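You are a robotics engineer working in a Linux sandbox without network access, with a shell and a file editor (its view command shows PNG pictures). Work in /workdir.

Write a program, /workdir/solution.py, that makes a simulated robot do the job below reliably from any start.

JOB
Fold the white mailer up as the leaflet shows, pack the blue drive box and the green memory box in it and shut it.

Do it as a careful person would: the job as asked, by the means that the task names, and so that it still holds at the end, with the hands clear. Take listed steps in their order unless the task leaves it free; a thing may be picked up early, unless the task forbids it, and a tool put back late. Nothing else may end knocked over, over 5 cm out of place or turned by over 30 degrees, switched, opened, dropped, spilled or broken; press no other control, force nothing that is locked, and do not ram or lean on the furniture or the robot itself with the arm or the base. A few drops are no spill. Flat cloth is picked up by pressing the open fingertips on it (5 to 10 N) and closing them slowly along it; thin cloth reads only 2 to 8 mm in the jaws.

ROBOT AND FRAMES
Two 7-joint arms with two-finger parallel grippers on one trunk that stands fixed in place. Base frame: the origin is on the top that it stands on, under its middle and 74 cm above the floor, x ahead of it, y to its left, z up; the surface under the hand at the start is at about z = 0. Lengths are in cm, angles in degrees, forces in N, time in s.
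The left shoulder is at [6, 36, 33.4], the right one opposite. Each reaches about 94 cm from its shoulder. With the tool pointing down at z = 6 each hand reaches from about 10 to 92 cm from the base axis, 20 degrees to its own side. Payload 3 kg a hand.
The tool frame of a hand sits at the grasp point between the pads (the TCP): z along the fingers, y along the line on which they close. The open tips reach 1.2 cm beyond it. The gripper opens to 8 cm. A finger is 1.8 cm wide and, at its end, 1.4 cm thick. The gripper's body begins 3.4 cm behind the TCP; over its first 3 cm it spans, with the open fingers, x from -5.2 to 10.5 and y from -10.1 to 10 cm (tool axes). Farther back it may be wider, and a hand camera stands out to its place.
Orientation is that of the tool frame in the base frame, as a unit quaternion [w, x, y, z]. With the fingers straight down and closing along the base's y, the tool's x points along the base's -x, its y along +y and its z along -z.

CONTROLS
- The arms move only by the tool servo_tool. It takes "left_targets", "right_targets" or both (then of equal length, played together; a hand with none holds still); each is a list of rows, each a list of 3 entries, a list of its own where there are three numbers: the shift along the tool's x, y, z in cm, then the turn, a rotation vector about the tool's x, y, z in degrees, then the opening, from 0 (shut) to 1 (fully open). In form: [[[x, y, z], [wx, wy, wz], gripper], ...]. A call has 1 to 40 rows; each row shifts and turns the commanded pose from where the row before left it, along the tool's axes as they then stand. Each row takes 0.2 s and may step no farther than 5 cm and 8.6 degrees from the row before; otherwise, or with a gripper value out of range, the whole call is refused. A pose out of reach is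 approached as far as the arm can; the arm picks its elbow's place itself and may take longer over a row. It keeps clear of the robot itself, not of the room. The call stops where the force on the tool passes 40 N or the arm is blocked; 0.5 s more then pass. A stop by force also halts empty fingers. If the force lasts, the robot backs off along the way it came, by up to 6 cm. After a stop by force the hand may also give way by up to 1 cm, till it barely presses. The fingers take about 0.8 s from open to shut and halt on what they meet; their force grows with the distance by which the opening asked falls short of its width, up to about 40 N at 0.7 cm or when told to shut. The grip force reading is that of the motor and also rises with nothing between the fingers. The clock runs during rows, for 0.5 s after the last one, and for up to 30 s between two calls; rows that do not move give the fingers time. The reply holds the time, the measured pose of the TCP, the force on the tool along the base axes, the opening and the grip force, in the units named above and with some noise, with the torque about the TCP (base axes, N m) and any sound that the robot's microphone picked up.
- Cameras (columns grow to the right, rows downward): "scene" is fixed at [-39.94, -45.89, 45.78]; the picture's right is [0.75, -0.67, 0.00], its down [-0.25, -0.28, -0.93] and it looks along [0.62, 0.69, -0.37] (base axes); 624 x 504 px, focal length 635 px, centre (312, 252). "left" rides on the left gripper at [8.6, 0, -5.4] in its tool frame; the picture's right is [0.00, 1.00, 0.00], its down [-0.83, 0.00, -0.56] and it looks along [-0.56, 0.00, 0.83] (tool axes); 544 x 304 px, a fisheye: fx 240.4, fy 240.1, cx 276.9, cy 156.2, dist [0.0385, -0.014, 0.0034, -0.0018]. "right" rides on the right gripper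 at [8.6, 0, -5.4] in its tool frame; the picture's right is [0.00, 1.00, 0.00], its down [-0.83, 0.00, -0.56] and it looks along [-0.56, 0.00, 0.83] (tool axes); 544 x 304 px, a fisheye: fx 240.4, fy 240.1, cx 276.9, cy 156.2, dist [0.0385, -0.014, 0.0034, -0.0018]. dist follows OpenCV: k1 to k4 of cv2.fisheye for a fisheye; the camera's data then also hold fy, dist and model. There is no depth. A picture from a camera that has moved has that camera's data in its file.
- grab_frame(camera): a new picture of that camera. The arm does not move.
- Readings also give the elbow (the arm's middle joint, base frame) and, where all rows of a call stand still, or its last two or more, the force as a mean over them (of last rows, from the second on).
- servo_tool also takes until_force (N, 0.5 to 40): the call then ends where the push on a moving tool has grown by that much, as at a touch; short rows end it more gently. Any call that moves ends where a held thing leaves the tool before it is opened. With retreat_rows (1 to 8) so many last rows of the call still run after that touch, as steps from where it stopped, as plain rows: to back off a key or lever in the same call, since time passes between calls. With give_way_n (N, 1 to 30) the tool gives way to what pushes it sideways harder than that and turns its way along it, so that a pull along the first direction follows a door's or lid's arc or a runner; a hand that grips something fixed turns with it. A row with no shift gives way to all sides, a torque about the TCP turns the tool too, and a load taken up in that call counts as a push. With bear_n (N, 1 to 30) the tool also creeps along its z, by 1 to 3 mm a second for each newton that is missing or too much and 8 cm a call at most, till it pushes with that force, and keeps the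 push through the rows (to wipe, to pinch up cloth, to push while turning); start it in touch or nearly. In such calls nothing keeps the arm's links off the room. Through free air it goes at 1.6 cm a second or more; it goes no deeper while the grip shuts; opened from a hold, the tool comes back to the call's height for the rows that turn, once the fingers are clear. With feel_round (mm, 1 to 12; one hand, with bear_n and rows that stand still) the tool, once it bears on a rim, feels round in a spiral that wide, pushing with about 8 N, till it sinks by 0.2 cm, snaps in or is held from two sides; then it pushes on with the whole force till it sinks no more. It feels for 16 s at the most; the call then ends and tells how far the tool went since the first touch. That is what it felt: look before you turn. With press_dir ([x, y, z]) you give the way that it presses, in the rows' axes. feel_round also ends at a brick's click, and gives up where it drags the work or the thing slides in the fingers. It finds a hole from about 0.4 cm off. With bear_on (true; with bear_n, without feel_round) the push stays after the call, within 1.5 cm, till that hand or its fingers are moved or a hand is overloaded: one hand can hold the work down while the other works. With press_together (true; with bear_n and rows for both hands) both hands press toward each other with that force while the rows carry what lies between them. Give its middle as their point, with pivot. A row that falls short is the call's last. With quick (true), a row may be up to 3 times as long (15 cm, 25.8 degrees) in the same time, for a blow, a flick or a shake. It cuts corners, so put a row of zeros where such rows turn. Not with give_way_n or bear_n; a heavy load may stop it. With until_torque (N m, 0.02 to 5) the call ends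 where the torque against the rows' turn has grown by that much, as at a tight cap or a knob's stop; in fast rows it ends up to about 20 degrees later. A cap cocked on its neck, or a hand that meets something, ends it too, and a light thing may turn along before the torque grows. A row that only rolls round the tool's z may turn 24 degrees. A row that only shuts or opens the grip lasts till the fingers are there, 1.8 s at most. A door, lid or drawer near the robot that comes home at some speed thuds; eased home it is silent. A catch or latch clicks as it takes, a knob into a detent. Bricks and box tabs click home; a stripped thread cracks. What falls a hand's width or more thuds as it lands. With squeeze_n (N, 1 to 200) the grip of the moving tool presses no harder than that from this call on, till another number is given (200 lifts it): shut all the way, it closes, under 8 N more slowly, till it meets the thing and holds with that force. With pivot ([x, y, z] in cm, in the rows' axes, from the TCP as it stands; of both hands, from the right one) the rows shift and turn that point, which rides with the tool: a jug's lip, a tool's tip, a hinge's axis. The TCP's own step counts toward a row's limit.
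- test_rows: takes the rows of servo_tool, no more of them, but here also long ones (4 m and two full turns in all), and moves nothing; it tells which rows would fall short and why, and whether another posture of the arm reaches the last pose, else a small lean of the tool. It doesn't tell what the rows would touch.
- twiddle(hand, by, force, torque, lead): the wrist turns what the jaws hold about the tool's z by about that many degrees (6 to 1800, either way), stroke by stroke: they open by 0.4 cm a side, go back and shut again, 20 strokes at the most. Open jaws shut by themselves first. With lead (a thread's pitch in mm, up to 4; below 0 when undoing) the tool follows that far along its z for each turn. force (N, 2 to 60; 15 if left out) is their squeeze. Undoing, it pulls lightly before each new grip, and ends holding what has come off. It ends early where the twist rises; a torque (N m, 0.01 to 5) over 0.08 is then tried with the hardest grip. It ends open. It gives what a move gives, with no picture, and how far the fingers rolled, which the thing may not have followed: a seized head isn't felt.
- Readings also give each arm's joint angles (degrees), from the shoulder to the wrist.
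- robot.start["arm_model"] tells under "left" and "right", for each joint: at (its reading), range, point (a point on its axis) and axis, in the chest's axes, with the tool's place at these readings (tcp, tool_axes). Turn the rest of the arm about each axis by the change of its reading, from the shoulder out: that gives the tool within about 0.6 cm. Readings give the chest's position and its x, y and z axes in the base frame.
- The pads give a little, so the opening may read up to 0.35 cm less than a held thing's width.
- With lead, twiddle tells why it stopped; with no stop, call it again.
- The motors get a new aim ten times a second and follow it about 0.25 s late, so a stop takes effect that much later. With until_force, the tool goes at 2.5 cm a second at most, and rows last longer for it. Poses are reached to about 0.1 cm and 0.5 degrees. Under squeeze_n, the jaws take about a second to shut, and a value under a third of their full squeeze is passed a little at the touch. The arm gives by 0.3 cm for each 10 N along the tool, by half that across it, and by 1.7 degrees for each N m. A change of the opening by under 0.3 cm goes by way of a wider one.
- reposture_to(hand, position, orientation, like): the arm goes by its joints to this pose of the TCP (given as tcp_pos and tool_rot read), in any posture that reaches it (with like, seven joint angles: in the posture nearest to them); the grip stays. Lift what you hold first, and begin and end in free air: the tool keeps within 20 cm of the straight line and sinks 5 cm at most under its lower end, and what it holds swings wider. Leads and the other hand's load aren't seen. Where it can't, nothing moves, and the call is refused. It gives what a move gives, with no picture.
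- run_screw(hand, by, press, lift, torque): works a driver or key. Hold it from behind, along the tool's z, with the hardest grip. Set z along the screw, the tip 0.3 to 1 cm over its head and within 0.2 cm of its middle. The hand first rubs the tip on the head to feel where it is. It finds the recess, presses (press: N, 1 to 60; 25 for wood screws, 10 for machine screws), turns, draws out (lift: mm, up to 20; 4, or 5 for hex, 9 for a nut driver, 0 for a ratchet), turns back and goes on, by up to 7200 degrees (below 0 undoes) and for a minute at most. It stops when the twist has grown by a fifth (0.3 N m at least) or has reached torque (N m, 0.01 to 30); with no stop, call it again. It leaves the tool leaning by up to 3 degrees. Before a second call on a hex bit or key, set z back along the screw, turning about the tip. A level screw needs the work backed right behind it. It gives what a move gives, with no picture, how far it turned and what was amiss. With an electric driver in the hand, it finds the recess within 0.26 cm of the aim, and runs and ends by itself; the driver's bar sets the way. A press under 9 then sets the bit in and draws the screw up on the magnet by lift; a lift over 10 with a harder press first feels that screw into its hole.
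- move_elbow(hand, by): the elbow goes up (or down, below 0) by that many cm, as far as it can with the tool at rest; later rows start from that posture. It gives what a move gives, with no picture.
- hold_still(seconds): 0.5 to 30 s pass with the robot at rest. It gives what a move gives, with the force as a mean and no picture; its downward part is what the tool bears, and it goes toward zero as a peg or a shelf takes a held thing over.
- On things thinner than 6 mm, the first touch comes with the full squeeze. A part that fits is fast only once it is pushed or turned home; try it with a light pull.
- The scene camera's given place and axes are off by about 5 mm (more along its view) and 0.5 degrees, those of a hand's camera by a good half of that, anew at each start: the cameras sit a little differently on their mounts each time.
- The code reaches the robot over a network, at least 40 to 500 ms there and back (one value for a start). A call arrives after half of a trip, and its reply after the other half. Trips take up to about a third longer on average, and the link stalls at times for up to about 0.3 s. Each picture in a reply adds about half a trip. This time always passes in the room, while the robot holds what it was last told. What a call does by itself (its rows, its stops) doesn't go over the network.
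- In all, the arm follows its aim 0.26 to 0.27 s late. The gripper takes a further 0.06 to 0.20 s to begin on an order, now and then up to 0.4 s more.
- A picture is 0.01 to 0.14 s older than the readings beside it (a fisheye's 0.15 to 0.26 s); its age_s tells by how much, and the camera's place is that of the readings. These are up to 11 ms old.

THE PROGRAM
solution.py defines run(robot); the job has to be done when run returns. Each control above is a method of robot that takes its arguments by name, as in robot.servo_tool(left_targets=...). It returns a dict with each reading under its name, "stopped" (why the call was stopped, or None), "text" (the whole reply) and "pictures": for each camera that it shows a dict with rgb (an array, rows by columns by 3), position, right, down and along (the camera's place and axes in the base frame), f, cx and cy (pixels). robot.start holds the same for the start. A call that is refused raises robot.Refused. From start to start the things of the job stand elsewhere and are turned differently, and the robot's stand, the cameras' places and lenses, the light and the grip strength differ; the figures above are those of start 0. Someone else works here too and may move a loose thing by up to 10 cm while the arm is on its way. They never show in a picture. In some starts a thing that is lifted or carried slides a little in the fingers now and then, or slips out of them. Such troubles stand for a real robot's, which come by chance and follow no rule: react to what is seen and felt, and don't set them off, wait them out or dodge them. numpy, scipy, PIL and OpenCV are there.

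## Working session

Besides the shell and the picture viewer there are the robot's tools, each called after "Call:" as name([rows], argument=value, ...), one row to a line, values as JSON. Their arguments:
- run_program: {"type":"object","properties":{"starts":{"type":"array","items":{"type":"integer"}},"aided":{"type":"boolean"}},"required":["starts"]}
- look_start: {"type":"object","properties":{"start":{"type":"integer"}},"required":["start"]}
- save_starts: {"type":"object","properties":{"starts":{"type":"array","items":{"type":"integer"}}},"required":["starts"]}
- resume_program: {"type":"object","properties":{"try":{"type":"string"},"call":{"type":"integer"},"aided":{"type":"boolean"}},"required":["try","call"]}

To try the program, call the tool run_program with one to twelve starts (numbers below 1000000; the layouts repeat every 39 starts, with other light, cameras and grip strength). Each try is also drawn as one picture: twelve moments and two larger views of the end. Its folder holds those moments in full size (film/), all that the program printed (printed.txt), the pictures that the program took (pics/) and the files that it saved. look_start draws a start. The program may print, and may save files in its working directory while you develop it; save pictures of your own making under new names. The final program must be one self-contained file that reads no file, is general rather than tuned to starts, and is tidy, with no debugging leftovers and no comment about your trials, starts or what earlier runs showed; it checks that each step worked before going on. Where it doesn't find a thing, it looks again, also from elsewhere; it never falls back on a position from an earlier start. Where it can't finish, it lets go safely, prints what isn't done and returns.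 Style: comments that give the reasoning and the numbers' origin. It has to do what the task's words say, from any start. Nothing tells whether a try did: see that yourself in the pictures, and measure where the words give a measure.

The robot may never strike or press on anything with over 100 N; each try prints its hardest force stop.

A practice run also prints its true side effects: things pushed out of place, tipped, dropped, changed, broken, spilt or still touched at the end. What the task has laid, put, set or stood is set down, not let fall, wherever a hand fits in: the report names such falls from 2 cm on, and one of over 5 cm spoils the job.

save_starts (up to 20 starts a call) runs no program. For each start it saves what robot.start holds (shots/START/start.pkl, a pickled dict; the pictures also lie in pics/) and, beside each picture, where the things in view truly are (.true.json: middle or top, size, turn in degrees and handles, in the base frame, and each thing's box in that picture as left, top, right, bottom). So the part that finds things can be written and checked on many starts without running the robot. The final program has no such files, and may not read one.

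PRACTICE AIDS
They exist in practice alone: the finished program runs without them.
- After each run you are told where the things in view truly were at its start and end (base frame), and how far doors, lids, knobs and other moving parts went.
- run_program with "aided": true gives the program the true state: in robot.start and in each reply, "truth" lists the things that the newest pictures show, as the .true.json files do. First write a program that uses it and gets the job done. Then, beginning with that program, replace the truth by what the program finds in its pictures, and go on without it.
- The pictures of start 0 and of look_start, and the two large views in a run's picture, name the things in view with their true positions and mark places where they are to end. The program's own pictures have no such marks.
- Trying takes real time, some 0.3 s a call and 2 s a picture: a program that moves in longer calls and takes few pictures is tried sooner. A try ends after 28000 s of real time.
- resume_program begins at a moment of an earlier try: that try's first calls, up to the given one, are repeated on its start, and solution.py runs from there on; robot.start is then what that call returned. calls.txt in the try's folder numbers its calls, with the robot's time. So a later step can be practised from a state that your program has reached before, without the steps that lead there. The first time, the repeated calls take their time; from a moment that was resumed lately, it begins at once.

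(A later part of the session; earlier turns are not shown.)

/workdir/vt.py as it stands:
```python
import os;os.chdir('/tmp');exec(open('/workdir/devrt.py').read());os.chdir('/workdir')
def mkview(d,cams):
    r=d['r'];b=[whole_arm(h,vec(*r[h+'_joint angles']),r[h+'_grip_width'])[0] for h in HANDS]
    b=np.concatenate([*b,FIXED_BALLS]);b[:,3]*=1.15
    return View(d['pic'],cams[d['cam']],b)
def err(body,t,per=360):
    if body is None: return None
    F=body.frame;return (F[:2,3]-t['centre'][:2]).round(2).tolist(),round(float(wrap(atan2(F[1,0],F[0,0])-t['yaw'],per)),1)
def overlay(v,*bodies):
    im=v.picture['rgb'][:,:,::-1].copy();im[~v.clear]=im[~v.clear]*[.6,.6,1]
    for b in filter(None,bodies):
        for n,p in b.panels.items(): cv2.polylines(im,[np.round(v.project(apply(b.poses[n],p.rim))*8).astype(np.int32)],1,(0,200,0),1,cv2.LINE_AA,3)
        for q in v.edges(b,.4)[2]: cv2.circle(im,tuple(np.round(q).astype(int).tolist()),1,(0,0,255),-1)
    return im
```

```bash
cd /workdir; cat src/d_plan.py src/e_rig.py
```

```text
# ---------------------------------------------------------------- keeping clear
# The robot is modelled by balls (x, y, z, radius).  Sizes come from the stated size of the
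# gripper and from pictures of the links.

HAND_BALLS = np.array(
    [(0, y, z, r) for y in np.linspace(-7.8, 7.8, 7) for z, r in ((-5.6, 2.4), (-8.5, 2.9))]
    + [(0, 6.3, -12.5, 2.7), (0, -6.3, -12.5, 2.7), (0, 0, -12.7, 4.5), (0, 0, -16.7, 4.5),
       (0, 0, -20.7, 4.6), (0, 0, -24.3, 4.6), (-3.5, 0, -6, 2.2), (6, 0, -8, 1.2),
       (9.1, 0, -6.4, 2.1)])
POST_BALLS = np.array(
    [(0, 0, 1.5, 5.3), (0, 0, 6, 3.6)] + [(x, 0, 9.5, 2.3) for x in (-8, -4, 0, 2.7, 5.3)]
    + [(-0.18 * (z - 9), 0, z, 2.3) for z in range(12, 80, 4)])
PEDESTAL = np.array([(6, -36, 3, 9), (-2, -36, 3, 9), (6, -36, 11, 6.5), (6, -36, 16, 6),
                     (6, -36, 21, 6), (6, -36, 27, 6), (6, -36, 33.4, 6)])
FIXED_BALLS = np.concatenate([POST_BALLS, PEDESTAL, PEDESTAL * vec(1, -1, 1, 1)])


def hand_balls(poses, opening=None, load=()):
    """Balls of the hand at poses (n, 4, 4); with an opening, those of the fingers too."""
    balls = [*HAND_BALLS, *load]
    if opening is not None:
        for s in (1, -1):
            balls += [(0, s * (opening / 2 + 0.67), 0.3, 1), (0, s * (opening / 2 + 1.5), -2, 1.3)]
    balls = np.array(balls)
    centres = balls[:, :3] @ poses[:, :3, :3].transpose(0, 2, 1) + poses[:, None, :3, 3]
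    return np.concatenate([centres, 0 * centres[..., :1] + balls[:, 3:]], -1)


def arm_balls(hand, joints):
    """Tool poses, balls from shoulder to elbow, and balls from there to the wrist."""
    poses, points, axes = chain(hand, joints)
    shoulder, elbow, wrist, flange = (points[:, k] for k in (0, 3, 4, 6))
    z2, z3, z4, z5 = (axes[:, k] for k in (1, 2, 3, 4))
    bulge = SIDE[hand] * axes[:, 5]  # either forearm passes its wrist on the right
    upper = ([(shoulder + d * z2, 5.6) for d in (-7.5, 7.5)]
             + [(shoulder + d * z3, 5.9) for d in (7, 13, 19, 25)]
             + [(elbow + d * z4, 5.5) for d in (-6, 0, 6)]
             + [(wrist - d * z5, 5.6) for d in (31, 23)])
    lower = [(wrist - d * z5 + b * bulge, r) for d, b, r in (
        (18, 5.2, 4.2), (13.5, 8, 3.2), (9, 8.8, 3.2), (5, 9.5, 3.4), (0, 8.2, 5), (0, 3.5, 5),
        (0, -0.5, 5))] + [((wrist + flange) / 2, 4.7)]
    return poses, *(np.stack([np.insert(centre, 3, radius, 1) for centre, radius in part], 1)
                    for part in (upper, lower))


def gap(balls, others):
    """Least distance from each set of balls (n, k, 4) to the balls `others` (.., m, 4)."""
    a, b = balls[..., :3], others[..., :3]
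    square = dot(a, a)[..., None] + dot(b, b)[..., None, :] - 2 * a @ np.swapaxes(b, -1, -2)
    return (np.sqrt(np.abs(square)) - balls[..., 3:] - others[..., None, :, 3]).min((-1, -2))


def whole_arm(hand, joints, opening=0, load=()):
    poses, upper, lower = arm_balls(hand, joints)
    return np.concatenate([upper, lower, hand_balls(poses, opening, load)], 1)


class Room:
    """What an arm has to keep clear of: fixed things, the work and the other arm."""

    def __init__(self, fixed, work, other_arm):
        self.fixed, self.work, self.other_arm = fixed, cKDTree(work), other_arm.reshape(-1, 4)

    @staticmethod
    def distance(tree, balls):
        near = tree.query(balls[..., :3], distance_upper_bound=10)[0]
        return (np.minimum(near, 10) - balls[..., 3]).min(-1)

    def clearance(self, hand, joints, opening=None, load=()):
        """Free space round postures (n, 7).  Without an opening the hand is at work: its
        distance to the table and the card is then set by the stroke, and not judged here."""
        poses, upper, lower = arm_balls(hand, joints)
        moving = np.concatenate([lower, hand_balls(poses, opening, load)], 1)
        whole = np.concatenate([upper, moving], 1)
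        off_work = whole if opening is not None else np.concatenate([upper, lower], 1)
        return np.min([gap(moving, FIXED_BALLS), gap(moving, upper[:, :4]), gap(upper, POST_BALLS),
                       gap(whole, self.other_arm), self.distance(self.fixed, whole),
                       self.distance(self.work, off_work),
                       (off_work[..., 2] - off_work[..., 3]).min(1)], 0)


def joint_room(joints):
    """Distance to the joints' ends, weighed like cm of clearance."""
    room = np.minimum(joints - JOINT_LOW, JOINT_HIGH - joints) / vec(8, 5, 8, 2, 8, 4, 6)
    return room.min(-1)


def rated_tracks(hand, room, poses):
    """Ways for the arm to go along the poses, best first, with their ratings."""
    path = [poses[0]]
    for pose in poses[1:]:
        move, rotation = step_between(path[-1], pose)
        if norm(move) > 1 or norm(rotation) > 4:
            path += line(path[-1], pose, 2.5, 10)
    starts = postures(hand, poses[0], 6)
    if len(starts):
        starts = starts[room.clearance(hand, starts) > -1]
    if not len(starts):
        return np.zeros((0, len(path), 7)), np.zeros(0)
    tracks = follow(hand, starts, path)
    # Large joint steps mark a pass close to a singular posture, where the servo may flip.
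    jerk = np.abs(np.diff(tracks, axis=1, prepend=tracks[:, :1])).max((1, 2))
    ease = np.minimum(joint_room(tracks).min(1), (50 - jerk) / 8)
    keep = np.argsort(-ease)[:40]
    tracks, ease = tracks[keep], ease[keep]
    clear = room.clearance(hand, tracks.reshape(-1, 7)).reshape(len(tracks), -1).min(1)
    # Beyond 3 cm more room is worth nothing; then the plainest posture wins.
    oddness = np.abs(tracks[..., [2, 4]]).mean((1, 2)) / 90
    ratings = np.minimum(np.minimum(ease, clear), 3) - 0.5 * oddness
    order = np.argsort(-ratings)
    return tracks[order], ratings[order]


class Route:
    """A way through free air between two postures, made of straight moves of the joints."""

    def __init__(self, hand, room, start, goal, opening, load):
        self.hand, self.room, self.opening, self.load = hand, room, opening, load
        self.ends = np.array([start, goal])
        self.room_at_ends = room.clearance(hand, self.ends, opening, load)

    def is_free(self, a, b, margin):
        joints = np.linspace(a, b, int(np.abs(b - a).max() / 3) + 3)
        tcp = chain(self.hand, joints)[0][:, :3, 3]
        # reposture_to allows a detour of 20 cm and a dip of 5 cm.
        if (norm(tcp - np.linspace(tcp[0], tcp[-1], len(tcp))).max() > 16
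                or tcp[:, 2].min() < min(tcp[0, 2], tcp[-1, 2]) - 3.5):
            return False
        # The ends may lie close to the work, so the margin asked grows with the way from them.
        way = np.abs(joints[:, None] - self.ends).max(-1)
        needed = np.minimum(margin, (self.room_at_ends - 0.3 + way / 25).min(1))
        return np.all(self.room.clearance(self.hand, joints, self.opening, self.load) > needed)

    def search(self, margin):
        """Grow a tree from either end till they meet, then leave out the needless corners."""
        random = np.random.default_rng(0)
        trees = [[[end]] for end in self.ends]
        for attempt in range(1500):
            mine, theirs = trees[attempt % 2], trees[1 - attempt % 2]
            way = mine[0]
            if attempt:
                target = self.ends[0] + random.random() * (self.ends[1] - self.ends[0])
                target += random.normal(0, min(15 + attempt / 4, 70), 7)
                target = np.clip(target, JOINT_LOW + 6, JOINT_HIGH - 6)
                way = min(mine, key=lambda w: norm(w[-1] - target))
                target = way[-1] + (target - way[-1]) * random.uniform(0.3, 1)
                if not self.is_free(way[-1], target, margin):
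                    continue
                way = way + [target]
                mine.append(way)
            for rest in sorted(theirs, key=lambda w: norm(w[-1] - way[-1]))[:2]:
                if self.is_free(way[-1], rest[-1], margin):
                    return self.shortened((way + rest[::-1])[::-1 if attempt % 2 else 1], margin)
        return None

    def shortened(self, way, margin):
        corners, k = [], 0
        while k < len(way) - 1:
            k = next(n for n in range(len(way) - 1, k, -1)
                     if n == k + 1 or self.is_free(way[k], way[n], margin))
            corners.append(way[k])
        return corners


# ---------------------------------------------------------------- driving the robot

class Mishap(Exception):
    """A move was stopped, or did not feel as it should; the step is tried again."""


class Way(NamedTuple):
    """A waypoint.  A stroke is a list of them that begins in free air."""
    pose: np.ndarray
    opening: float
    stride: float = 2.5  # cm a row on the way there, which sets the speed
    force: float = 0     # push by which the waypoint is felt for, along the way there
    squeeze: float = 200


class Rig:
    """The robot's controls in terms of base-frame poses."""

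    def __init__(self, robot):
        self.robot, self.reading = robot, robot.start
        self.aim = {hand: Way(self.pose(hand), min(self.width(hand), 8)) for hand in HANDS}
        self.clicks = 0

    def pose(self, hand):
        pose = shift(*self.reading[hand + "_tcp_pos"])
        pose[:3, :3] = Rotation.from_quat(np.roll(self.reading[hand + "_tool_rot"], -1)).as_matrix()
        return pose

    def joints(self, hand):
        return vec(*self.reading[hand + "_joint angles"])

    def force(self, hand):
        return vec(*self.reading[hand + "_contact_force"])

    def width(self, hand):
        return max(self.reading[hand + "_grip_width"], 0)

    def balls(self, hand):
        return whole_arm(hand, self.joints(hand), self.width(hand))[0]

    def call(self, control, **arguments):
        try:
            self.reading = getattr(self.robot, control)(**arguments)
        except self.robot.Refused as refusal:
            raise Mishap(str(refusal)) from None
        self.clicks += self.reading["text"].count("click")

    def take_aim(self, *hands):
        for hand in hands:
            self.aim[hand] = self.aim[hand]._replace(pose=self.pose(hand))

    def play(self, hand, ways):
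        steps = [self.aim[hand]]
        for way in ways:
            poses = line(steps[-1].pose, way.pose, way.stride, min(8, 2 + 4 * way.stride))
            steps += [way._replace(pose=pose) for pose in poses]
        del steps[0]
        while steps:
            part = list(takewhile(lambda way: way.squeeze == steps[0].squeeze, steps[:40]))
            rows = [[*np.array(step_between(a.pose, b.pose)).tolist(), float(b.opening) / 8]
                    for a, b in zip([self.aim[hand]] + part, part)]
            self.call("servo_tool", squeeze_n=part[0].squeeze, **{hand + "_targets": rows})
            text, other_aim = self.reading["text"], self.aim[OTHER[hand]]
            stop = re.search(r"stopped in row (\d+)", text)
            part = part[:max(int(stop[1]), 1)] if stop else part
            self.aim[hand], steps = part[-1], steps[len(part):]
            if self.reading["stopped"]:
                self.take_aim(*HANDS)  # a stop makes both hands aim at where they are
                if "left the tool" not in text:
                    raise Mishap(self.reading["stopped"])
                # Card that gives way in the jaws counts as having left them: take the hold up
                # again and go on.  Real losses show in the opening, which the carrier checks.
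                self.play(OTHER[hand], [other_aim._replace(stride=0.2)])
            elif "out of reach" in text:
                self.take_aim(hand)
                if norm(step_between(self.pose(hand), part[-1].pose)[0]) > 1.5:
                    raise Mishap("a pose was out of reach")

    def nudge(self, hand, move, stride=1):
        aim = self.aim[hand]
        self.play(hand, [aim._replace(pose=shift(*move) @ aim.pose, stride=stride)])

    def feel(self, hand, direction, force):
        """Go on or back till the hand pushes with this force, and tell by how much."""
        gone = 0
        for _ in range(8):
            missing = force + self.force(hand) @ direction
            if abs(missing) < 1.5 + 0.1 * force or gone > 0.8:
                break
            step = min(missing / 33, 0.4)  # the arm gives by 0.3 cm for 10 N
            self.nudge(hand, direction * step, 0.1)
            gone += step
        if missing > 0.6 * force:
            raise Mishap("the %s hand met nothing where it should" % hand)
        return direction * gone

    def perform(self, hand, frame, stroke):
        """Play a stroke that is given in this frame.  What is felt shifts the rest of it."""
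        ways = []
        for before, way in zip(stroke[:1] + stroke, stroke):
            ways.append(way._replace(pose=frame @ way.pose))
            if way.force:
                self.play(hand, ways)
                direction = unit((frame @ (way.pose - before.pose))[:3, 3])
                frame, ways = shift(*self.feel(hand, direction, way.force)) @ frame, []
        self.play(hand, ways)

    def reposture(self, hand, joints):
        pose = chain(hand, joints)[0][0]
        turned = np.roll(Rotation.from_matrix(pose[:3, :3]).as_quat(), 1)
        self.call("reposture_to", hand=hand, position=pose[:3, 3].tolist(),
                  orientation=turned.tolist(), like=joints.tolist())
        self.take_aim(hand)
        if self.reading["stopped"]:
            raise Mishap(self.reading["stopped"])

    def picture(self, camera):
        return self.robot.grab_frame(camera=camera)["pictures"][camera]
```

```bash
cd /workdir; cat src/g_strokes.py src/h_bench.py
```

```text
# ---------------------------------------------------------------- strokes
# All are given in the mailer's frame.  A crease that is held at an angle for some seconds
# springs back to about 0.65 of it less 8 degrees, so flaps are bent well past their place.

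TIP = 1.22              # from the TCP to the end of the fingers
FINGER = (0.89, 1.34)   # half the width of a fingertip, and its thickness
DWELL = 20              # rows, 4 s


def attitude(side, swivel=0, lean=0, pitch=0):
    """Fingers down.  With no swivel the camera faces that side and the jaws close along y; with
    -90 it faces the front.  Lean tips the wrist to that side, pitch to the front."""
    return rx(pitch) @ ry(side * lean) @ rz(90 + side * (90 + swivel)) @ ry(180)


def tips(point, lead, rotation, opening, *manner, **named):
    """The waypoint with the fingertips at the point: their middle along the axes where lead is 0,
    and their outermost corner along those where it is 1 or -1."""
    extent = np.abs(rotation[:3, :2]) @ (FINGER[0], FINGER[1] + opening / 2)
    pose = shift(*(point - extent * lead)) @ rotation @ shift(0, 0, -TIP)
    return Way(pose, opening, *manner, **named)


def carried(way, motion, stride=1.5):
    return way._replace(pose=motion @ way.pose, stride=stride, force=0)


def bear_down(point, rotation, opening=0, force=21):
    """Press on the card.  The rotation has to be askew, for tips that lie flat catch and jerk."""
    def at(height, *manner):
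        return tips(point + vec(0, 0, height), (0, 0, -1), rotation, opening, *manner)

    return [at(4), at(0.6, 1), at(-force / 33, 0.15, force)]


def drag(point, rotation, move):
    """Shift the flat blank with the edge of a fingertip; it follows by about 85 per cent."""
    stroke = bear_down(point, rotation, force=10)
    motion = shift(*move / 0.85)
    return stroke + [carried(stroke[-1], motion, 0.6), carried(stroke[0], motion)]


def shove(points, rotation):
    """Push the flat blank by an edge, with a corner of the fingertips gliding on the table."""
    stroke = bear_down(points[0], rotation, force=5)
    glide = [carried(stroke[-1], shift(*point - points[0]), 0.4) for point in points[1:]]
    return stroke + glide + [carried(glide[-1], shift(0, 0, 4))]


def pry(side, crease, length, y, rotation, angle):
    """Raise a flap that lies flat: no finger gets under it, so it is pushed on its cut edge and
    taken up by friction, on an arc a little tighter than its own."""
    def at(out, height, *manner):
        return tips((side * (crease + out), y, height), (-side, 0, -1), rotation, 0, *manner)

    stroke = [at(length + 0.8, 4), at(length + 0.6, 0.5, 1), at(length + 0.6, -0.18, 0.1, 6),
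              at(length - 0.33, -0.18, 0.1, 15)]
    for a in np.linspace(0, angle, 7)[1:]:
        radius = length - 0.35 + a / 300
        stroke.append(at(radius * cos(a), radius * sin(a) - 0.25 * cos(a), 0.6))
    return stroke


def fold_ear(side, end, angle, pitch):
    """Bend an ear of the flat back (end 1) or front wall (-1) to 140, so that it stays at 82."""
    def at(out, height, lean=0):
        rotation = attitude(side, 0, lean, pitch)
        return tips((side * (8.5 + out), 7.7 * end, height), (-side, 0, -1), rotation, 0, 0.8)

    if angle < 16:
        stroke = pry(side, 8.5, 4.85, 7.7 * end, attitude(side, 0, -5, pitch), 58)
        stroke += [at(3.4, 4.5, -5), at(5, 3.1, -5)]
    else:
        stroke = [at(5.5, 6, -5)]
    # Now that the edge is off the table, the tip gets under it.
    stroke += [at(out, height, -2) for out, height in (
        (5.3, 1.5), (5.2, 0.4), (4.6, 0.4), (4, 1.3), (3.3, 2.1), (2, 2.9))]
    stroke += [at(3.8 * cos(a), 3.8 * sin(a)) for a in (90, 110, 130, 140)]
    return stroke + stroke[-1:] * DWELL + [at(-2, 4), at(1, 6)]


def ear_grip(side, end, angle, pitch, opening, rise=0, stride=0.8, swivel=-90):
    """The jaws across an ear that stands on its wall, with the wall at this angle."""
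    along, off = 2.3, 3.9  # the ear's outer corner, which stays highest as the wall rises
    y = end * (5.4 + along * cos(angle) - off * sin(angle))
    z = CARD / 2 + along * sin(angle) + off * cos(angle) + rise
    x = side * (8.9 if opening > 3 else 8.5)  # a free ear leans outward
    return Way(shift(x, y, z) @ attitude(side, swivel, 0, pitch) @ shift(0, 0, -0.3), opening, stride)


def take_ear(side, end, angle, pitch, swivel=-90):
    return [ear_grip(side, end, angle, pitch, opening, rise, 1, swivel)
            for opening, rise in ((4.8, 4), (4.8, 0), (2.4, 0), (0, 0), (0, 0))]


def fold_wall(side, end, angle, first, last):
    """Bend a wall to 93 by its ear, so that it stays at about 45.  The hand turns with it from
    the first to the last pitch; for the rest the ear swivels between the pads."""
    stroke = take_ear(side, end, angle, first)
    turned = min(angle + abs(last - first), 80)
    stroke += [ear_grip(side, end, angle + (turned - angle) * t, first + (last - first) * t, 0, -0.2 * t)
               for t in (0.2, 0.4, 0.6, 0.8, 1)]
    stroke += [ear_grip(side, end, a, last, 0, -0.35, 0.3) for a in ((turned + 93) / 2, 93)]
    stroke += stroke[-1:] * DWELL
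    # A wall that is let snap back loses some of its fold.
    stroke += [ear_grip(side, end, 92 - a, last - end * a, 0) for a in (10, 20, 30, 42)]
    return stroke + [ear_grip(side, end, 50, last - end * 42, 4, rise, 1.5) for rise in (0, 0, 0, 5)]


def take_front(x, rotation, angle):
    """The jaws across the upright front wall, 2 cm deep."""
    wall = shift(x, -5.4, 0) @ rx(90 - angle)
    return [carried(tips((0, 0, z), (0, 0, 0), rotation, opening), wall)
            for z, opening in ((8.5, 3.2), (4.1, 3.2), (4.1, 0), (4.1, 0))]


def carry(grip, motions):
    """Take the mailer along by a grip, and let go of it."""
    return (grip + [carried(grip[-1], motion) for motion in motions]
            + [carried(grip[k], motions[-1]) for k in (1, 1, 1, 0)])


def hold_walls(side, back, front):
    """With the hand lying level, set one finger on each ear of this side and close the jaws:
    that draws both walls upright and holds the mailer down."""
    def at(y, z, opening, pitch, *manner):
        # y and z are those of the lower inner corner of the back finger.
        pose = shift(8.1 * side, y, z) @ attitude(side, 180, 78, pitch)
        return Way(pose @ shift(FINGER[0], -np.sign(pose[1, 1]) * opening / 2, -TIP), opening, *manner)

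    def ear_top(angle):
        return 5.4 + 3.95 * cos(angle) - 4.85 * sin(angle)

    # The ears' tops lie farther apart than the jaws open, so the back one is drawn in first.
    first, second = ear_top(back) - 0.25, 8.25 - ear_top(front)
    corners = np.array([(first, 5.6, 8, -8), (second, 5.3, 8, -8), (second, 5.1, 8, -1),
                        (2.5, 5.05, 5, 0), (1.5, 4.9, 3, 0), (0.7, 4.55, 1.4, 0), (0.2, 4.1, 0.4, 0)])
    stroke = [at(first, 9, 8, -8), at(first, 6.7, 8, -8, 0.6), at(*corners[0], 0.15)]
    for a, b in zip(corners, corners[1:]):
        stroke += [at(*values, 0.15) for values in np.linspace(a, b, 5)[1:]]
    return stroke


def roll_side(side, pitch):
    """Stand a side up, roll it over the ears and press its tabs into their slots."""
    def at(x, z, opening, lean, *manner, **named):
        rotation = attitude(side, -90, lean, pitch * lean / -12)
        return tips((side * x, -0.3, z), (-side, 0, -1), rotation, opening, *manner, **named)

    # The whole strip goes up straight, or else the first crease to give takes all the bend.
    stroke = pry(side, 8.83, 12.1, -0.3, attitude(side, -90, -10, pitch), 64)
    stroke += stroke[-1:] * (DWELL // 2)
    stroke += [at(17, 10, 0, -12), at(20.6, 7, 0, -15), at(20.6, 3.3, 0, -12)]
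    stroke += [at(9 + 12 * cos(a), 12 * sin(a) - 1.2, 0, max(0.3 * (a - 100), -12), 1)
               for a in (24, 30, 40, 50, 60, 70, 80, 90)]
    # Over the ears' edges, 6 cm up; the jaws open so that the other finger comes down outside.
    stroke += [at(8.83 + 4.8 * cos(a), 6.15 + 4.8 * sin(a), (a - 90) / 22, 0, 0.7)
               for a in (105, 120, 135, 150, 165, 178)]
    stroke += [at(3.9, 5.3, 4, 0, 0.5), at(3.7, 4, 4, 0, 0.5), at(3.7, 2.3, 4, 0, 0.5)]
    # A light pinch keeps the tabs over their slots while the palm presses the wall down.
    stroke += [at(7.16, 2.3, 0, 0, 0.4, squeeze=10)] * 7
    stroke += [at(7.16, 1, 0, 0, 0.15, 22, squeeze=10)]
    return stroke + [at(5.66, z, 3, 0, 1.5) for z in (1.8, 1.8, 1.8, 8.5)]


def pick(rotation):
    """Take a box across its width; in the box's own frame."""
    return [tips((0, 0, z), (0, 0, -1), rotation, opening, stride) for z, opening, stride in (
        (8, 8, 2.5), (2.5, 8, 2.5), (0.5, 8, 0.5), (0.5, 0, 1), (0.5, 0, 1), (4, 0, 1))]


def put(grip, width, height, away=(0, 0, 1)):
    """Set down a box held by this grip, coming from `away`; in the frame where it is to lie."""
    def at(distance, opening, stride):
        return Way(shift(*vec(*away) * distance) @ grip, opening, stride)

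    return [at(height, 0, 1), at(1.2, 0, 1), at(0.1, 0, 0.3),
            at(0.1, width + 1, 1), at(0.1, width + 1, 1), at(8, width + 1, 1.5), at(8, 8, 1)]


# ---------------------------------------------------------------- working at the table

def camera_over(x, y, z, yaw):
    """The tool's pose with its camera here, looking straight down."""
    return shift(x, y, z) @ rz(yaw + 90) @ rx(180) @ inverse(CAMERA_MOUNT)


def poses_of(frame, stroke):
    return [frame @ way.pose for way in stroke]


class Bench:
    """What is known of the table and the things on it, and moves that keep clear of them."""

    def __init__(self, rig):
        self.rig, self.cameras = rig, {hand: Camera() for hand in HANDS}
        self.mailer, self.boxes = None, {}
        self.table = self.free = None            # cells of GRID
        self.fixed = cKDTree(GRID.reshape(-1, 3) + (0, 0, 20))  # till it has looked, it stays high
        self.rest = {}
        for hand in HANDS:
            choices = postures(hand, camera_over(27, 44 * SIDE[hand], 46, 0))
            self.rest[hand] = choices[np.abs(choices[:, [2, 4]]).sum(1).argmin()]

    # ------------------------------------------------------------ planning

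    def room(self, other_arm, states=()):
        bodies = [body for body in (self.mailer, *self.boxes.values(), *states) if body]
        points = np.concatenate([np.zeros((1, 3))] + [body.points() for body in bodies])
        return Room(self.fixed, points, other_arm)

    def tracks(self, hand, poses, states=()):
        """Rated ways along the poses while the other arm rests."""
        resting = whole_arm(OTHER[hand], self.rest[OTHER[hand]], 8)
        return rated_tracks(hand, self.room(resting, states), poses)

    def choose(self, frame, options, states=(), enough=2):
        """Of the (hand, stroke) options the first that has room enough, or else the best."""
        best = (-np.inf, None, None, None)
        for hand, stroke in options:
            tracks, ratings = self.tracks(hand, poses_of(frame, stroke), states)
            if len(ratings) and ratings[0] > best[0]:
                best = (ratings[0], hand, stroke, tracks[0, 0])
            if best[0] > enough:
                break
        return best

    def choose_pair(self, worker, stroke, hold, states):
        """Postures in which one hand does the stroke while the other keeps up the hold."""
        frame, holder = self.mailer.frame, OTHER[worker]
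        works, work_ratings = self.tracks(worker, poses_of(frame, stroke), states)
        holds, hold_ratings = self.tracks(holder, poses_of(frame, hold), states)
        best = (-np.inf, None)
        for track, rating in zip(works, work_ratings):
            if rating <= best[0] or not len(holds):
                break
            swept = whole_arm(worker, track[::2]).reshape(-1, 4)
            apart = np.minimum(gap(whole_arm(holder, holds[:, -1]), swept),
                               gap(whole_arm(holder, holds[:, 0]), whole_arm(worker, track[0])))
            ratings = np.minimum(np.minimum(apart, rating), hold_ratings)
            if ratings.max() > best[0]:
                best = (ratings.max(), {worker: track[0], holder: holds[ratings.argmax(), 0]})
        return best

    # ------------------------------------------------------------ moving

    def is_resting(self, hand):
        return np.abs(self.rig.joints(hand) - self.rest[hand]).max() < 10

    def route(self, hand, joints, load):
        room = self.room(self.rig.balls(OTHER[hand]))
        route = Route(hand, room, self.rig.joints(hand), joints, self.rig.width(hand), load)
        if gap(whole_arm(hand, joints), room.other_arm)[0] < -0.5:
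            return None
        return route.search(2.5) or route.search(0.8)

    def travel(self, hand, joints, load=()):
        corners = self.route(hand, joints, load)
        if not corners and not self.is_resting(OTHER[hand]):
            for corner in self.route(OTHER[hand], self.rest[OTHER[hand]], ()) or ():
                self.rig.reposture(OTHER[hand], corner)
            corners = self.route(hand, joints, load)
        if not corners:
            raise Mishap("the %s arm found no free way" % hand)
        for corner in corners:
            self.rig.reposture(hand, corner)

    def retire(self, hand):
        if not self.is_resting(hand):
            self.travel(hand, self.rest[hand])

    def work_alone(self, choice):
        rating, hand, stroke, joints = choice
        if rating < -0.5:
            raise Mishap("no hand has room for the stroke")
        self.retire(OTHER[hand])
        self.travel(hand, joints)
        self.rig.perform(hand, self.mailer.frame, stroke)

    def work_held(self, worker, stroke, hold, states):
        rating, starts = self.choose_pair(worker, stroke, hold, states)
        if rating < -0.5:
            raise Mishap("the arms have no room side by side")
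        for hand in sorted(HANDS, key=self.is_resting):
            self.travel(hand, starts[hand])
        holder, frame = OTHER[worker], self.mailer.frame
        self.rig.perform(holder, frame, hold)
        self.rig.perform(worker, frame, stroke)
        self.rig.nudge(holder, (0, 0, 0.8), 0.3)
        self.rig.perform(holder, frame, hold[:1])
        self.retire(holder)

    def back_off(self):
        """Let go of whatever is held, and rise clear of it."""
        for hand in HANDS:
            if self.rig.pose(hand)[2, 3] < 22:
                opening = min(self.rig.width(hand) + 1.5, 8)
                self.rig.play(hand, [Way(self.rig.pose(hand), opening)] * 2)
                self.rig.nudge(hand, -5 * self.rig.pose(hand)[:3, 2] + (0, 0, 2))

    # ------------------------------------------------------------ looking

    def snap(self, hand):
        balls = np.concatenate([self.rig.balls(hand), self.rig.balls(OTHER[hand]), FIXED_BALLS])
        view = View(self.rig.picture(hand), self.cameras[hand], balls * (1, 1, 1, 1.15))
        return view if view.camera.table_hue is None else view.classify()

    def view(self, hand, poses):
        """Take a picture from whichever of these poses is the easiest to get to."""
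        choices = []
        for pose in poses:
            tracks, ratings = self.tracks(hand, [pose])
            way = np.abs(tracks[:, 0] - self.rig.joints(hand)).max(1)
            choices += zip(ratings - way / 200, tracks[:, 0])
        self.retire(OTHER[hand])
        self.travel(hand, max(choices, key=lambda choice: choice[0])[1])
        return self.snap(hand)

    def view_over(self, x, y, z=37):
        hand = min(HANDS, key=lambda h: (self.is_resting(h), -SIDE[h] * y))
        return self.view(hand, [camera_over(max(x, 17), y, z, yaw) for yaw in range(-90, 91, 45)])

    def survey(self):
        """Look over the whole table with both hands."""
        views = []
        for hand in HANDS:
            self.retire(hand)
        for hand in HANDS:
            self.retire(OTHER[hand])
            views += [self.snap(hand), self.view(hand, [camera_over(16, 16 * SIDE[hand], 36, 0)]),
                      self.view(hand, [camera_over(20, 0, 36, -90 * SIDE[hand])])]
        return views

    def get_acquainted(self):
        for hand in HANDS:
            self.rig.nudge(hand, (0, 0, 10), 4)
        views = self.survey()
        for camera in self.cameras.values():
            learn_table(camera, views)
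        for view in views:
            view.classify()
        mailer, seen = calibrate(find_blank(views), views, self.cameras.values())
        self.table, bare = find_table(views)
        within_reach = self.table & (np.abs(GRID[..., 0] - 20) < 27)
        boxes = {colour: find_box(colour, views, [mailer], within_reach) for colour in BOXES}
        if seen < 0.7 or None in boxes.values():
            raise Mishap("the mailer and the two boxes were not all seen")
        self.mailer, self.boxes = mailer, boxes
        known = footprint(np.concatenate([body.points() for body in (mailer, *boxes.values())]), 2)
        others = self.table & plan_view(views, lambda view: view.thing)[1] & ~bare & ~known
        others &= ~footprint(FIXED_BALLS, 11)
        others = cv2.morphologyEx(others.astype(np.uint8), cv2.MORPH_OPEN, disc(2)) > 0
        self.free = self.table & ~others
        self.fixed = cKDTree(obstacle_points(others))

    def look(self, believed=None, unsure=None):
        """See where the mailer is and how it is folded, starting from what is believed."""
        self.mailer = believed or self.mailer
        x, y, _ = apply(self.mailer.frame, (0, 1, 0))
        views = []
        for dx, dy in ((0, 0), (6, 10), (6, -10)):
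            views.append(self.view_over(x + dx, y + dy))
            mailer, seen = fit_mailer(self.mailer, views, unsure or {})
            if seen > 0.7:
                self.mailer = mailer
                return
            unsure = {name: (0, 100) for name in BLANK if name != "bottom"}
        raise Mishap("the mailer does not look as it should")
```

```bash
cd /workdir; cat src/i_move.py src/j_job.py devrt.py s2.py last.sh
```

```text
# ---------------------------------------------------------------- moving the work

def spot_of(frame):
    return vec(frame[0, 3], frame[1, 3], atan2(frame[1, 0], frame[0, 0]))


def way_to(frame, spot):
    """From a frame on the table to a spot (x, y, yaw), turning the short way."""
    way = spot - spot_of(frame)
    return vec(way[0], way[1], wrap(way[2]))


def frames_along(frame, spots):
    frames = [frame]
    for spot in spots:
        start, way = spot_of(frames[-1]), way_to(frames[-1], spot)
        count = int(max(norm(way[:2]) / 4, abs(way[2]) / 12)) + 1
        frames += [on_table(*start + way * k / count) for k in range(1, count + 1)]
    return frames[1:]


class Mover(Bench):
    """Brings the mailer to the spots where the arms have room for a step."""

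    def is_at(self, spot):
        way = way_to(self.mailer.frame, spot)
        return norm(way[:2]) < 1.2 and abs(way[2]) < 4

    def is_on_table(self, points):
        return not np.any(footprint(apply(self.mailer.frame, points), 2) & ~self.free)

    def drag_options(self, move):
        move = vec(*move, 0) @ self.mailer.frame[:3, :3]
        for (x, y), yaw, hand in product(((0, 3), (0, -3), (0, 15), (12, 0), (-12, 0)),
                                         range(0, 360, 90), HANDS):
            point = vec(x, y, CARD)
            if self.is_on_table([point, point + move / 0.85]):
                yield hand, drag(point, rz(yaw) @ attitude(1, 0, 2, 15), move)

    def shove_options(self, spot):
        """Pushes on the far edges of the side strips and the tuck that turn the blank toward the
        spot, the best first."""
        frame = self.mailer.frame
        angle = np.clip(way_to(frame, spot)[2], -30, 30)
        s, pushes = np.sign(angle), []
        for point, push in (((18, -4.9 * s), (0, s)), ((-18, 4.9 * s), (0, -s)),
                            ((7.15 * s, 23.8), (-s, 0)), ((12.55 * s, 17.5), (-s, 0))):
            point, push = vec(*point, 0), vec(*push, 0)
            # A sliding plate turns about a point beyond its middle (0, 5.5), as far from that as
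            # the square of its mean radius, 13 cm, over the lever.
            lever = np.cross(push, np.cross(point - (0, 5.5, 0), push))
            pivot = shift(*(0, 5.5, 0) - lever * 13 ** 2 / (lever @ lever))
            motions = [pivot @ rz(a) @ inverse(pivot) for a in np.linspace(0, angle, 5)]
            path = [point - 2.2 * push] + [apply(motion, point - 1.1 * push) for motion in motions]
            swept = np.concatenate([self.mailer.at(frame @ m).points() for m in motions[1:]])
            if self.is_on_table(path) and self.fixed.query(swept, distance_upper_bound=2)[0].min() > 0.7:
                heading = atan2(push[1], push[0]) + angle / 2
                pushes.append((norm(way_to(frame @ motions[-1], spot)[:2]), heading, path))
        for (_, heading, path), half_turn, hand in product(sorted(pushes), (0, 180), HANDS):
            yield hand, shove(path, rz(heading + half_turn) @ attitude(1, 0, 2, 2))

    def carry_options(self, frames):
        angles = self.mailer.angles
        motions = [inverse(self.mailer.frame) @ frame for frame in frames]
        if angles["inner", 1] > 45:
            grips = [take_front(3, attitude(side, 0, lean), angles["front"])
                     for lean in (0, 15, -15) for side in (1, -1)]
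        else:
            grips = [take_ear(side, end, angles[wall], pitch, swivel)
                     for pitch, swivel, (wall, end), side in product(
                         (20, 0, -20), (-90, 90), (("front", -1), ("back", 1)), (1, -1))
                     if angles[wall + " ear", side] > 70
                     and (pitch >= 0 or wall == "front" or angles["back"] < 10)]
        return [(hand, carry(grip, motions)) for grip in grips for hand in HANDS]

    def move_toward(self, spots):
        """One stroke that brings the mailer nearer to the last spot, by way of the others."""
        frame = self.mailer.frame
        if any(self.mailer.angles["back ear", side] > 70 for side in (1, -1)):
            frames = frames_along(frame, spots)
            for share in (1, 0.7, 0.4):
                part = frames[:int(np.ceil(share * len(frames)))]
                choice = self.choose(frame, self.carry_options(part))
                if choice[0] > 1:
                    break
            after = part[-1]
        else:
            way = way_to(frame, spots[-1])
            choice = (-np.inf,)
            if abs(way[2]) >= 4 and norm(way[:2]) < 10:
                choice = self.choose(frame, self.shove_options(spots[-1]), enough=1.5)
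                after = frame @ shift(0, 5.5, 0) @ rz(np.clip(way[2], -30, 30)) @ shift(0, -5.5, 0)
            if choice[0] < (0.5 if norm(way[:2]) > 1.2 else -0.5):
                choice = self.choose(frame, self.drag_options(way[:2]))
                after = shift(way[0], way[1], 0) @ frame
        self.work_alone(choice)
        self.look(self.mailer.at(after))

    # ------------------------------------------------------------ the two boxes

    def spot_box(self, colour, views, radius):
        near = norm(GRID - self.boxes[colour].frame[:3, 3]) < radius
        others = [self.mailer] + [box for name, box in self.boxes.items() if name != colour]
        box = find_box(colour, views, others, self.free & near)
        self.boxes[colour] = box or self.boxes[colour]
        return box is not None

    def search_box(self, colour):
        x, y, _ = self.boxes[colour].frame[:3, 3]
        if not (self.spot_box(colour, [self.view_over(x, y)], 16)
                or self.spot_box(colour, self.survey(), 100)):
            raise Unfinished("finding the %s box" % colour)

    def pick_choices(self, colour, tilts):
        """A box close under a shoulder is out of that arm's reach unless the hand is tilted."""
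        frame = self.boxes[colour].frame
        for tilt, hand, half_turn in product(tilts, sorted(HANDS, key=lambda h: -SIDE[h] * frame[1, 3]),
                                             (0, 180)):
            choice = self.choose(frame, [(hand, pick(rz(half_turn) @ ry(180 + tilt)))])
            if choice[0] > 1:
                yield choice

    def transfer(self, colour, taking, target, putting):
        """Carry out a choice for taking the box and one for putting it down."""
        _, hand, stroke, joints = taking
        self.retire(OTHER[hand])
        self.rig.play(hand, [self.rig.aim[hand]._replace(opening=8)])
        self.travel(hand, joints)
        planned = self.boxes[colour].frame
        if not self.spot_box(colour, [self.snap(hand)], 6):
            raise Mishap("the box is no longer where it was")
        x, y, yaw = spot_of(inverse(planned) @ self.boxes[colour].frame)
        if np.hypot(x, y) > 2 or abs(wrap(yaw, 180)) > 10:
            raise Mishap("the box has been moved")
        self.rig.perform(hand, planned @ on_table(x, y, wrap(yaw, 180)), stroke)
        box = self.boxes.pop(colour)  # while it is held it is no obstacle
        try:
            self.check_grip(hand, colour)
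            centres = apply(inverse(stroke[3].pose), [(along, 0, 0.8) for along in (-3.5, 0, 3.5)])
            self.travel(hand, putting[3], np.insert(centres, 3, 2.6, 1))
            self.check_grip(hand, colour)
            box = box.at(target)
            self.rig.perform(hand, target, putting[2])
        finally:
            self.boxes[colour] = box

    def check_grip(self, hand, colour):
        if abs(self.rig.width(hand) + 0.2 - BOX_SIZE[colour][1]) > 0.6:
            raise Mishap("the box is not in the jaws")

    def waiting_places(self, colour, hand, zone):
        """Frames on free table within this hand's reach and away from the zone, the best first."""
        def distance_from(cells):
            return cv2.distanceTransform(np.uint8(~cells), cv2.DIST_L2, 5)

        others = [box.points() for name, box in self.boxes.items() if name != colour]
        taken = ~self.free | footprint(np.concatenate(others), 4) | footprint(FIXED_BALLS, 10)
        reach = norm((GRID - SHOULDER * MIRROR[hand])[..., :2])
        score = np.minimum(distance_from(zone), 8) + np.minimum(distance_from(taken) - 8, 0) / 2
        score -= norm(GRID - self.boxes[colour].frame[:3, 3]) / 50 + (reach < 29) + (reach > 72)
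        score[(distance_from(taken) < 5) | (reach < 22) | (reach > 78) | (GRID[..., 0] < 5)] = 0
        while score.max() > 2.5:
            x, y, _ = best = GRID.reshape(-1, 3)[score.argmax()]
            score[norm(GRID - best) < 7] = 0
            yield from (on_table(x, y, yaw) for yaw in range(0, 360, 45))

    def set_aside(self, colour, zone):
        for taking in self.pick_choices(colour, (0, 15, -15, 30, -30, 42, -42)):
            hand, stroke = taking[1], put(taking[2][3].pose, BOX_SIZE[colour][1], 3.5)
            for target in self.waiting_places(colour, hand, zone):
                putting = self.choose(target, [(hand, stroke)])
                if putting[0] > 1.5:
                    self.transfer(colour, taking, target, putting)
                    if not self.spot_box(colour, [self.snap(hand)], 6):
                        raise Mishap("the box is not where it was put")
                    return
        raise Unfinished("finding a place for the %s box" % colour)


# ---------------------------------------------------------------- the job

FRONT_EAR_SPOT, FRONT_WALL_SPOT = (19, -12, 120), (21, -7, 130)
SIDE_SPOT = {1: (23, -13, 110), -1: (22, -5, 110)}


class Job(Mover):
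    """The steps.  Their spots (x, y, yaw of the mailer) and pitches are those at which the model
    of the robot leaves the most room between the post, the arms and the leaflet."""

    def attempt(self, what, step, is_done, look, tries=4):
        for _ in range(tries):
            if is_done():
                return
            try:
                step()
            except Mishap as mishap:
                print("%s: %s" % (what, mishap))
                self.back_off()
                look()
        if not is_done():
            raise Unfinished(what)

    def bring(self, *spots):
        def step():
            left = abs(way_to(self.mailer.frame, spots[-1])[2])
            self.move_toward([spot for spot in spots if abs(wrap(spots[-1][2] - spot[2])) <= left])

        self.attempt("moving the mailer", step, lambda: self.is_at(spots[-1]), self.look, tries=10)

    def hand_at(self, side):
        return "left" if side * self.mailer.frame[1, 0] > 0 else "right"

    def ear(self, wall, side, spots, pitch):
        name, end = (wall + " ear", side), 1 if wall == "back" else -1
        unsure = {name: (0, 90)}

        def step():
            self.bring(*spots)
            after = self.mailer.folded({name: 82})
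            hold = bear_down(vec(-6 * side, 7.7 * end, CARD), attitude(-side, 0, 6, pitch))
            self.work_held(self.hand_at(side), fold_ear(side, end, self.mailer.angles[name], pitch),
                           hold, [after])
            self.look(after, unsure)

        self.attempt("folding a %s ear" % wall, step, lambda: self.mailer.angles[name] > 70,
                     lambda: self.look(unsure=unsure))

    def wall(self, name, side, spot, pitches):
        unsure = {name: (0, 66)}

        def step():
            self.bring(spot)
            stroke = fold_wall(side, 1 if name == "back" else -1, self.mailer.angles[name], *pitches)
            states = [self.mailer.folded({name: angle}) for angle in (45, 93)]
            self.work_alone(self.choose(self.mailer.frame, [("left", stroke)], states))
            self.look(states[0], unsure)

        self.attempt("folding the %s wall" % name, step, lambda: self.mailer.angles[name] > 36,
                     lambda: self.look(unsure=unsure))

    def side(self, side, spot):
        strip = [(name, side) for name in ("outer", "top", "inner")]
        unsure = {name: (0, 96) for name in (*strip, "front", "back")}

        def step():
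            self.bring(spot)
            angles = self.mailer.angles
            after = self.mailer.folded(dict.fromkeys(strip, 90) | {"back": 84, "front": 86})
            if side == 1:
                hold = hold_walls(-1, angles["back"], angles["front"])
            else:
                hold = take_front(6.4, attitude(1, 0, 10), angles["front"])
                hold.append(carried(hold[-1], shift(0, 0, -0.3), 0.1)._replace(force=10))
            self.work_held(self.hand_at(side), roll_side(side, 3), hold, [after])
            self.look(after, unsure)

        self.attempt("rolling a side over", step,
                     lambda: min(self.mailer.angles[name] for name in strip) > 75,
                     lambda: self.look(unsure=unsure))

    def clear_zone(self, spots):
        """Take the boxes out of the way of the blank as it goes through these spots."""
        frames = [self.mailer.frame] + frames_along(self.mailer.frame, spots)
        zone = footprint(np.concatenate([self.mailer.at(frame).points() for frame in frames]), 2)
        for colour in BOXES:
            self.attempt("setting the %s box aside" % colour, lambda: self.set_aside(colour, zone),
                         lambda: not np.any(zone & footprint(self.boxes[colour].points(), 0)),
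                         lambda: self.search_box(colour))

    def fold(self):
        if self.mailer.frame[0, 1] > 0:  # the lid lies away from the robot
            ear_spot, ear_pitch = (6, 0, -90), -18
            wall_spot, wall_side, wall_pitches = (13, -7, -135), -1, (-45, 12)
            round_about = [(14, -7, 180), (16.5, -9.5, 150), FRONT_EAR_SPOT]
        else:
            ear_spot, ear_pitch = (30, -7, 110), 12
            wall_spot, wall_side, wall_pitches = ear_spot, 1, (-25, 35)
            round_about = [FRONT_EAR_SPOT]
        self.clear_zone([ear_spot, wall_spot, *round_about, FRONT_WALL_SPOT, *SIDE_SPOT.values()])
        for side in (1, -1):
            self.ear("back", side, [ear_spot], ear_pitch)
        self.wall("back", wall_side, wall_spot, wall_pitches)
        for side in (1, -1):
            self.ear("front", side, round_about, 4)
        self.wall("front", 1, FRONT_WALL_SPOT, (45, -12))
        for side in (1, -1):
            self.side(side, SIDE_SPOT[side])


"""development runtime: loads src/*.py into one namespace and adds logging"""
import glob,time,pickle,os
for _f in sorted(glob.glob(os.environ.get('SRC','/workdir/src')+'/*.py')): exec(compile(open(_f).read(),_f,'exec'))
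np.set_printoptions(precision=1,suppress=True,linewidth=200)
LOG=open('log.txt','w');ST=open('states.pkl','wb')
def log(*a): print(*a,file=LOG,flush=True)
SH={'back wall':'back','front wall':'front','lid':'lid','tuck flap':'tuck'}
for _s,_n in((1,'right'),(-1,'left')):
    for _a,_b in(('back ear',)*2,('front ear',)*2,('inner wall','inner'),('outer wall','outer'),('wall top','top'),('lid wing','wing')): SH[f'{_n} {_a}']=(_b,_s)
def short(k): return k[:1].upper() if isinstance(k,str) else 'lr'[k[1]>0]+''.join(w[0] for w in k[0].split())
class Spy:
    def __init__(s,robot,n=0):
        s.r=robot;s.start=robot.start;s.Refused=robot.Refused;s.n=n;s.T={};s.ang={};s.last=s.start
        if 'left_tcp_pos' not in s.start: s.start=s.hold_still(seconds=.5)
        s.note(s.start)
    def note(s,r):
        for t in r.get('truth',[]):
            s.T[t['name']]=t
            if 'now' in t: s.ang[SH[t['name'][13:]]]=t['now']
    def M(s): t=s.T['white mailer'];return on_table(*t['centre'][:2],t['yaw'])
    def __getattr__(s,name):
        def f(**kw):
            try: r=getattr(s.r,name)(**kw)
            except s.Refused as e: log('  REFUSED',str(e)[:60],*([kw['hand'],s.last[kw['hand']+'_joint angles'],np.round(kw['like']).tolist(),s.last[OTHER[kw['hand']]+'_joint angles']] if 'like' in kw else []));raise
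            s.n+=1;s.note(r)
            if name=='grab_frame':
                pickle.dump(dict(pic=r['pictures'][kw['camera']],cam=kw['camera'],r={k:v for k,v in s.last.items() if k!='pictures'},T=dict(s.T),ang=dict(s.ang)),open(f'pic{s.n:03d}.pkl','wb'))
            elif 'left_tcp_pos' in r:
                s.last=r;pickle.dump({'n':s.n,**{k:v for k,v in r.items() if k!='pictures'}},ST);ST.flush()
                if name=='reposture_to' and np.abs(vec(*kw['like'])-r[kw['hand']+'_joint angles']).max()>8: log('  posture',vec(*kw['like']),r[kw['hand']+'_joint angles'])
                for l in r['text'].split('\n'):
                    if not l.startswith(('time','left_','right_','chest','left joints allow','right joints allow','stops so far','hardest press')): log(f'  {s.n}>>',l[:130])
            return r
        return f
def A(d): return ' '.join(f'{short(k)}{v:.0f}' for k,v in d.items() if abs(v)>2.5)
class Dev(Job):
    def __init__(s,robot,n=0):
        s.spy=Spy(robot,n);Job.__init__(s,Rig(s.spy));s.verbose=False
        rig=s.rig;feel=rig.feel
        def f(h,d,F):
            o=feel(h,d,F);s.felt.append(f'{h[0]}{F:.0f}:{o@d:.2f}');return o
        rig.feel=f;s.felt=[]
    def show(s,tag=''):
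        M=s.mailer.frame;I=inverse(M);r=s.rig;t=s.spy.T.get('white mailer')
        log(s.spy.n,tag,*[f'{h[0]}:{(I@r.pose(h)@shift(0,0,TIP))[:3,3]} F{(r.force(h)@M[:3,:3]).round()} w{r.width(h):.1f}' for h in HANDS if r.pose(h)[2,3]<24],*([spot_of(I@s.spy.M()),t['tilt'],A({k:v for k,v in s.spy.ang.items() if abs(v-s.mailer.angles[k])>3})] if t else []))
    def look(s,*a,**k):
        try: Job.look(s,*a,**k)
        finally:
            m=s.mailer;t=s.spy.T.get('white mailer')
            log(s.spy.n,f't{s.rig.reading["time"]:.0f}',*s.felt,'see',spot_of(m.frame),A({k:v for k,v in m.angles.items() if abs(v-getattr(s,'old',{}).get(k,0))>2}),*(['| true',spot_of(inverse(m.frame)@s.spy.M()),' '.join(f'{short(k)}{v:.0f}' for k,v in s.spy.ang.items() if abs(v-m.angles[k])>3.5)] if t else []));s.felt=[];s.old=m.angles
        s.save()
    def save(s): pickle.dump(dict(cams={h:vars(c) for h,c in s.cameras.items()},m=(s.mailer.frame,s.mailer.angles),boxes={c:b.frame for c,b in s.boxes.items()},rest={k:v for k,v in vars(s).items() if k in('table','free','fixed','packed')}),open(f'job{s.spy.n}.pkl','wb'))
    def load(s,f):
        d=pickle.load(open(f,'rb'));vars(s).update(d['rest']);s.mailer=Body(BLANK,*d['m']);s.boxes={c:Body(BOXES[c],F) for c,F in d['boxes'].items()};s.old=s.mailer.angles
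        for h in HANDS: vars(s.cameras[h]).update(d['cams'][h])
    def work_alone(s,c): s.felt.append(f'{c[1]} {c[0]:.1f}');Job.work_alone(s,c)
    def choose_pair(s,*a): r=Job.choose_pair(s,*a);s.felt.append(f'pair {r[0]:.1f}');return r
def resume(robot,run,n):
    j=Dev(robot,n);j.load(glob.glob(f'/workdir/runs/{run}*/job{n}.pkl')[0]);return j
def guard(f):
    def run(robot):
        global print
        import traceback,builtins
        print=lambda *a,**k: builtins.print(*a,**k) if k else log('!',*a)
        try: f(robot)
        except Exception as e: log('CRASH',repr(e),[(x.name,x.lineno) for x in traceback.extract_tb(e.__traceback__)[-5:]])
    return run
from vt import *
from plan import things
FA=(0,2,3,4,5,8,18,19,20,22,23,26,27,29,35,38)
def leafpts(s):
    t=things(s).get('mailer leaflet')
    if not t: return np.zeros((0,3))
    g=np.array([(x,-9.65+z*.51,z) for x in np.linspace(-21,21,22) for z in np.linspace(0,26.5,15)])
    return apply(on_table(*t['centre'][:2],t['yaw']),g)
LEAF=np.concatenate([leafpts(s) for s in FA]);BACK=np.array([(-5-z*.51,y,z) for y in range(-38,39,2) for z in range(0,27,2)])
FX=dict(A=cKDTree(LEAF),B=cKDTree(BACK),AB=cKDTree(np.r_[LEAF,BACK]))
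b=Bench(None)
def rate(fam,spot,angs,w,stroke,hold=None,full=False):
    b.fixed=FX[fam];S=[Body(BLANK,on_table(*spot),a) for a in angs];b.mailer=S[0]
    pts=np.concatenate([s.points() for s in S]);c=b.fixed.query(pts,distance_upper_bound=5)[0].min();up=pts[pts[:,2]>.6]
    if len(up): c=min(c,gap(np.insert(up,3,0,1),FIXED_BALLS))
    if c<1: return -9
    r=b.choose_pair(w,stroke,hold,S[1:]) if hold else b.choose(S[0].frame,[(w,stroke)],S[1:])[::3]
    return (round(c,1),*r) if full else round(float(max(min(r[0],c+.5),-8)),1)
def search(name,f,*ranges,top=6):
    t=time.time();R=sorted([(f(*p),*p) for p in product(*ranges)],key=lambda r:-r[0]);print(name,f'{time.time()-t:.0f}s',*[str(r).replace(' ','') for r in R[:top]]);return R
EB={('back ear',1):82,('back ear',-1):82};EF={('front ear',1):82,('front ear',-1):82}
def LK(s): return {('outer',s):90,('top',s):90,('inner',s):90}
BOX={**EB,**EF,**LK(1),**LK(-1),'back':84,'front':84};B45={**EB,'back':45};W45={**B45,**EF,'front':44};W90={**W45,'back':89,'front':89}
def ear(fam,spot,s,end,p,hp,hl,hx,st,hy=7.7):
    w='left' if s*sin(spot[2])>0 else 'right'
    return rate(fam,spot,st,w,fold_ear(s,end,0,p),bear_down(vec(-hx*s,hy*end,.3),attitude(-s,0,hl,hp)))
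def wall(fam,spot,w,s,end,p0,p1,st): return rate(fam,spot,[{**st,('back' if end>0 else 'front'):a} for a in(10,45,93)],w,fold_wall(s,end,0,p0,p1))
def parts(h,q,o):
    p,u,l=arm_balls(h,vec(*q));hb=hand_balls(p,8);O=whole_arm(OTHER[h],vec(*o),8)[0];f=lambda a,b:round(float(gap(a,b)[0]),1)
    print(p[0,:3,3],'post u/l/h',f(u,POST_BALLS),f(l,POST_BALLS),f(hb,POST_BALLS),'ped',f(l,FIXED_BALLS[-14:]),f(hb,FIXED_BALLS[-14:]),'self',f(l,u[:,:4]),f(hb,u[:,:4]),'other',f(u,O),f(l,O),f(hb,O),'hand-fore',f(hb[:,:16],l[:,:4]))
def states(run):
    f=open(glob.glob(f'runs/{run}*/states.pkl')[0],'rb');o=[]
    try:
        while 1: o.append(pickle.load(f))
    except EOFError: return o
d=$(ls -d /workdir/runs/* | tail -${1:-1}); for x in $d; do echo $x; sed 's/  */ /g;s/\[ /[/g;s/ \]/]/g;s/out of reach, approached as far as the arm can/OOR/;s/(1 is at the shoulder)//' $x/log.txt; done
```

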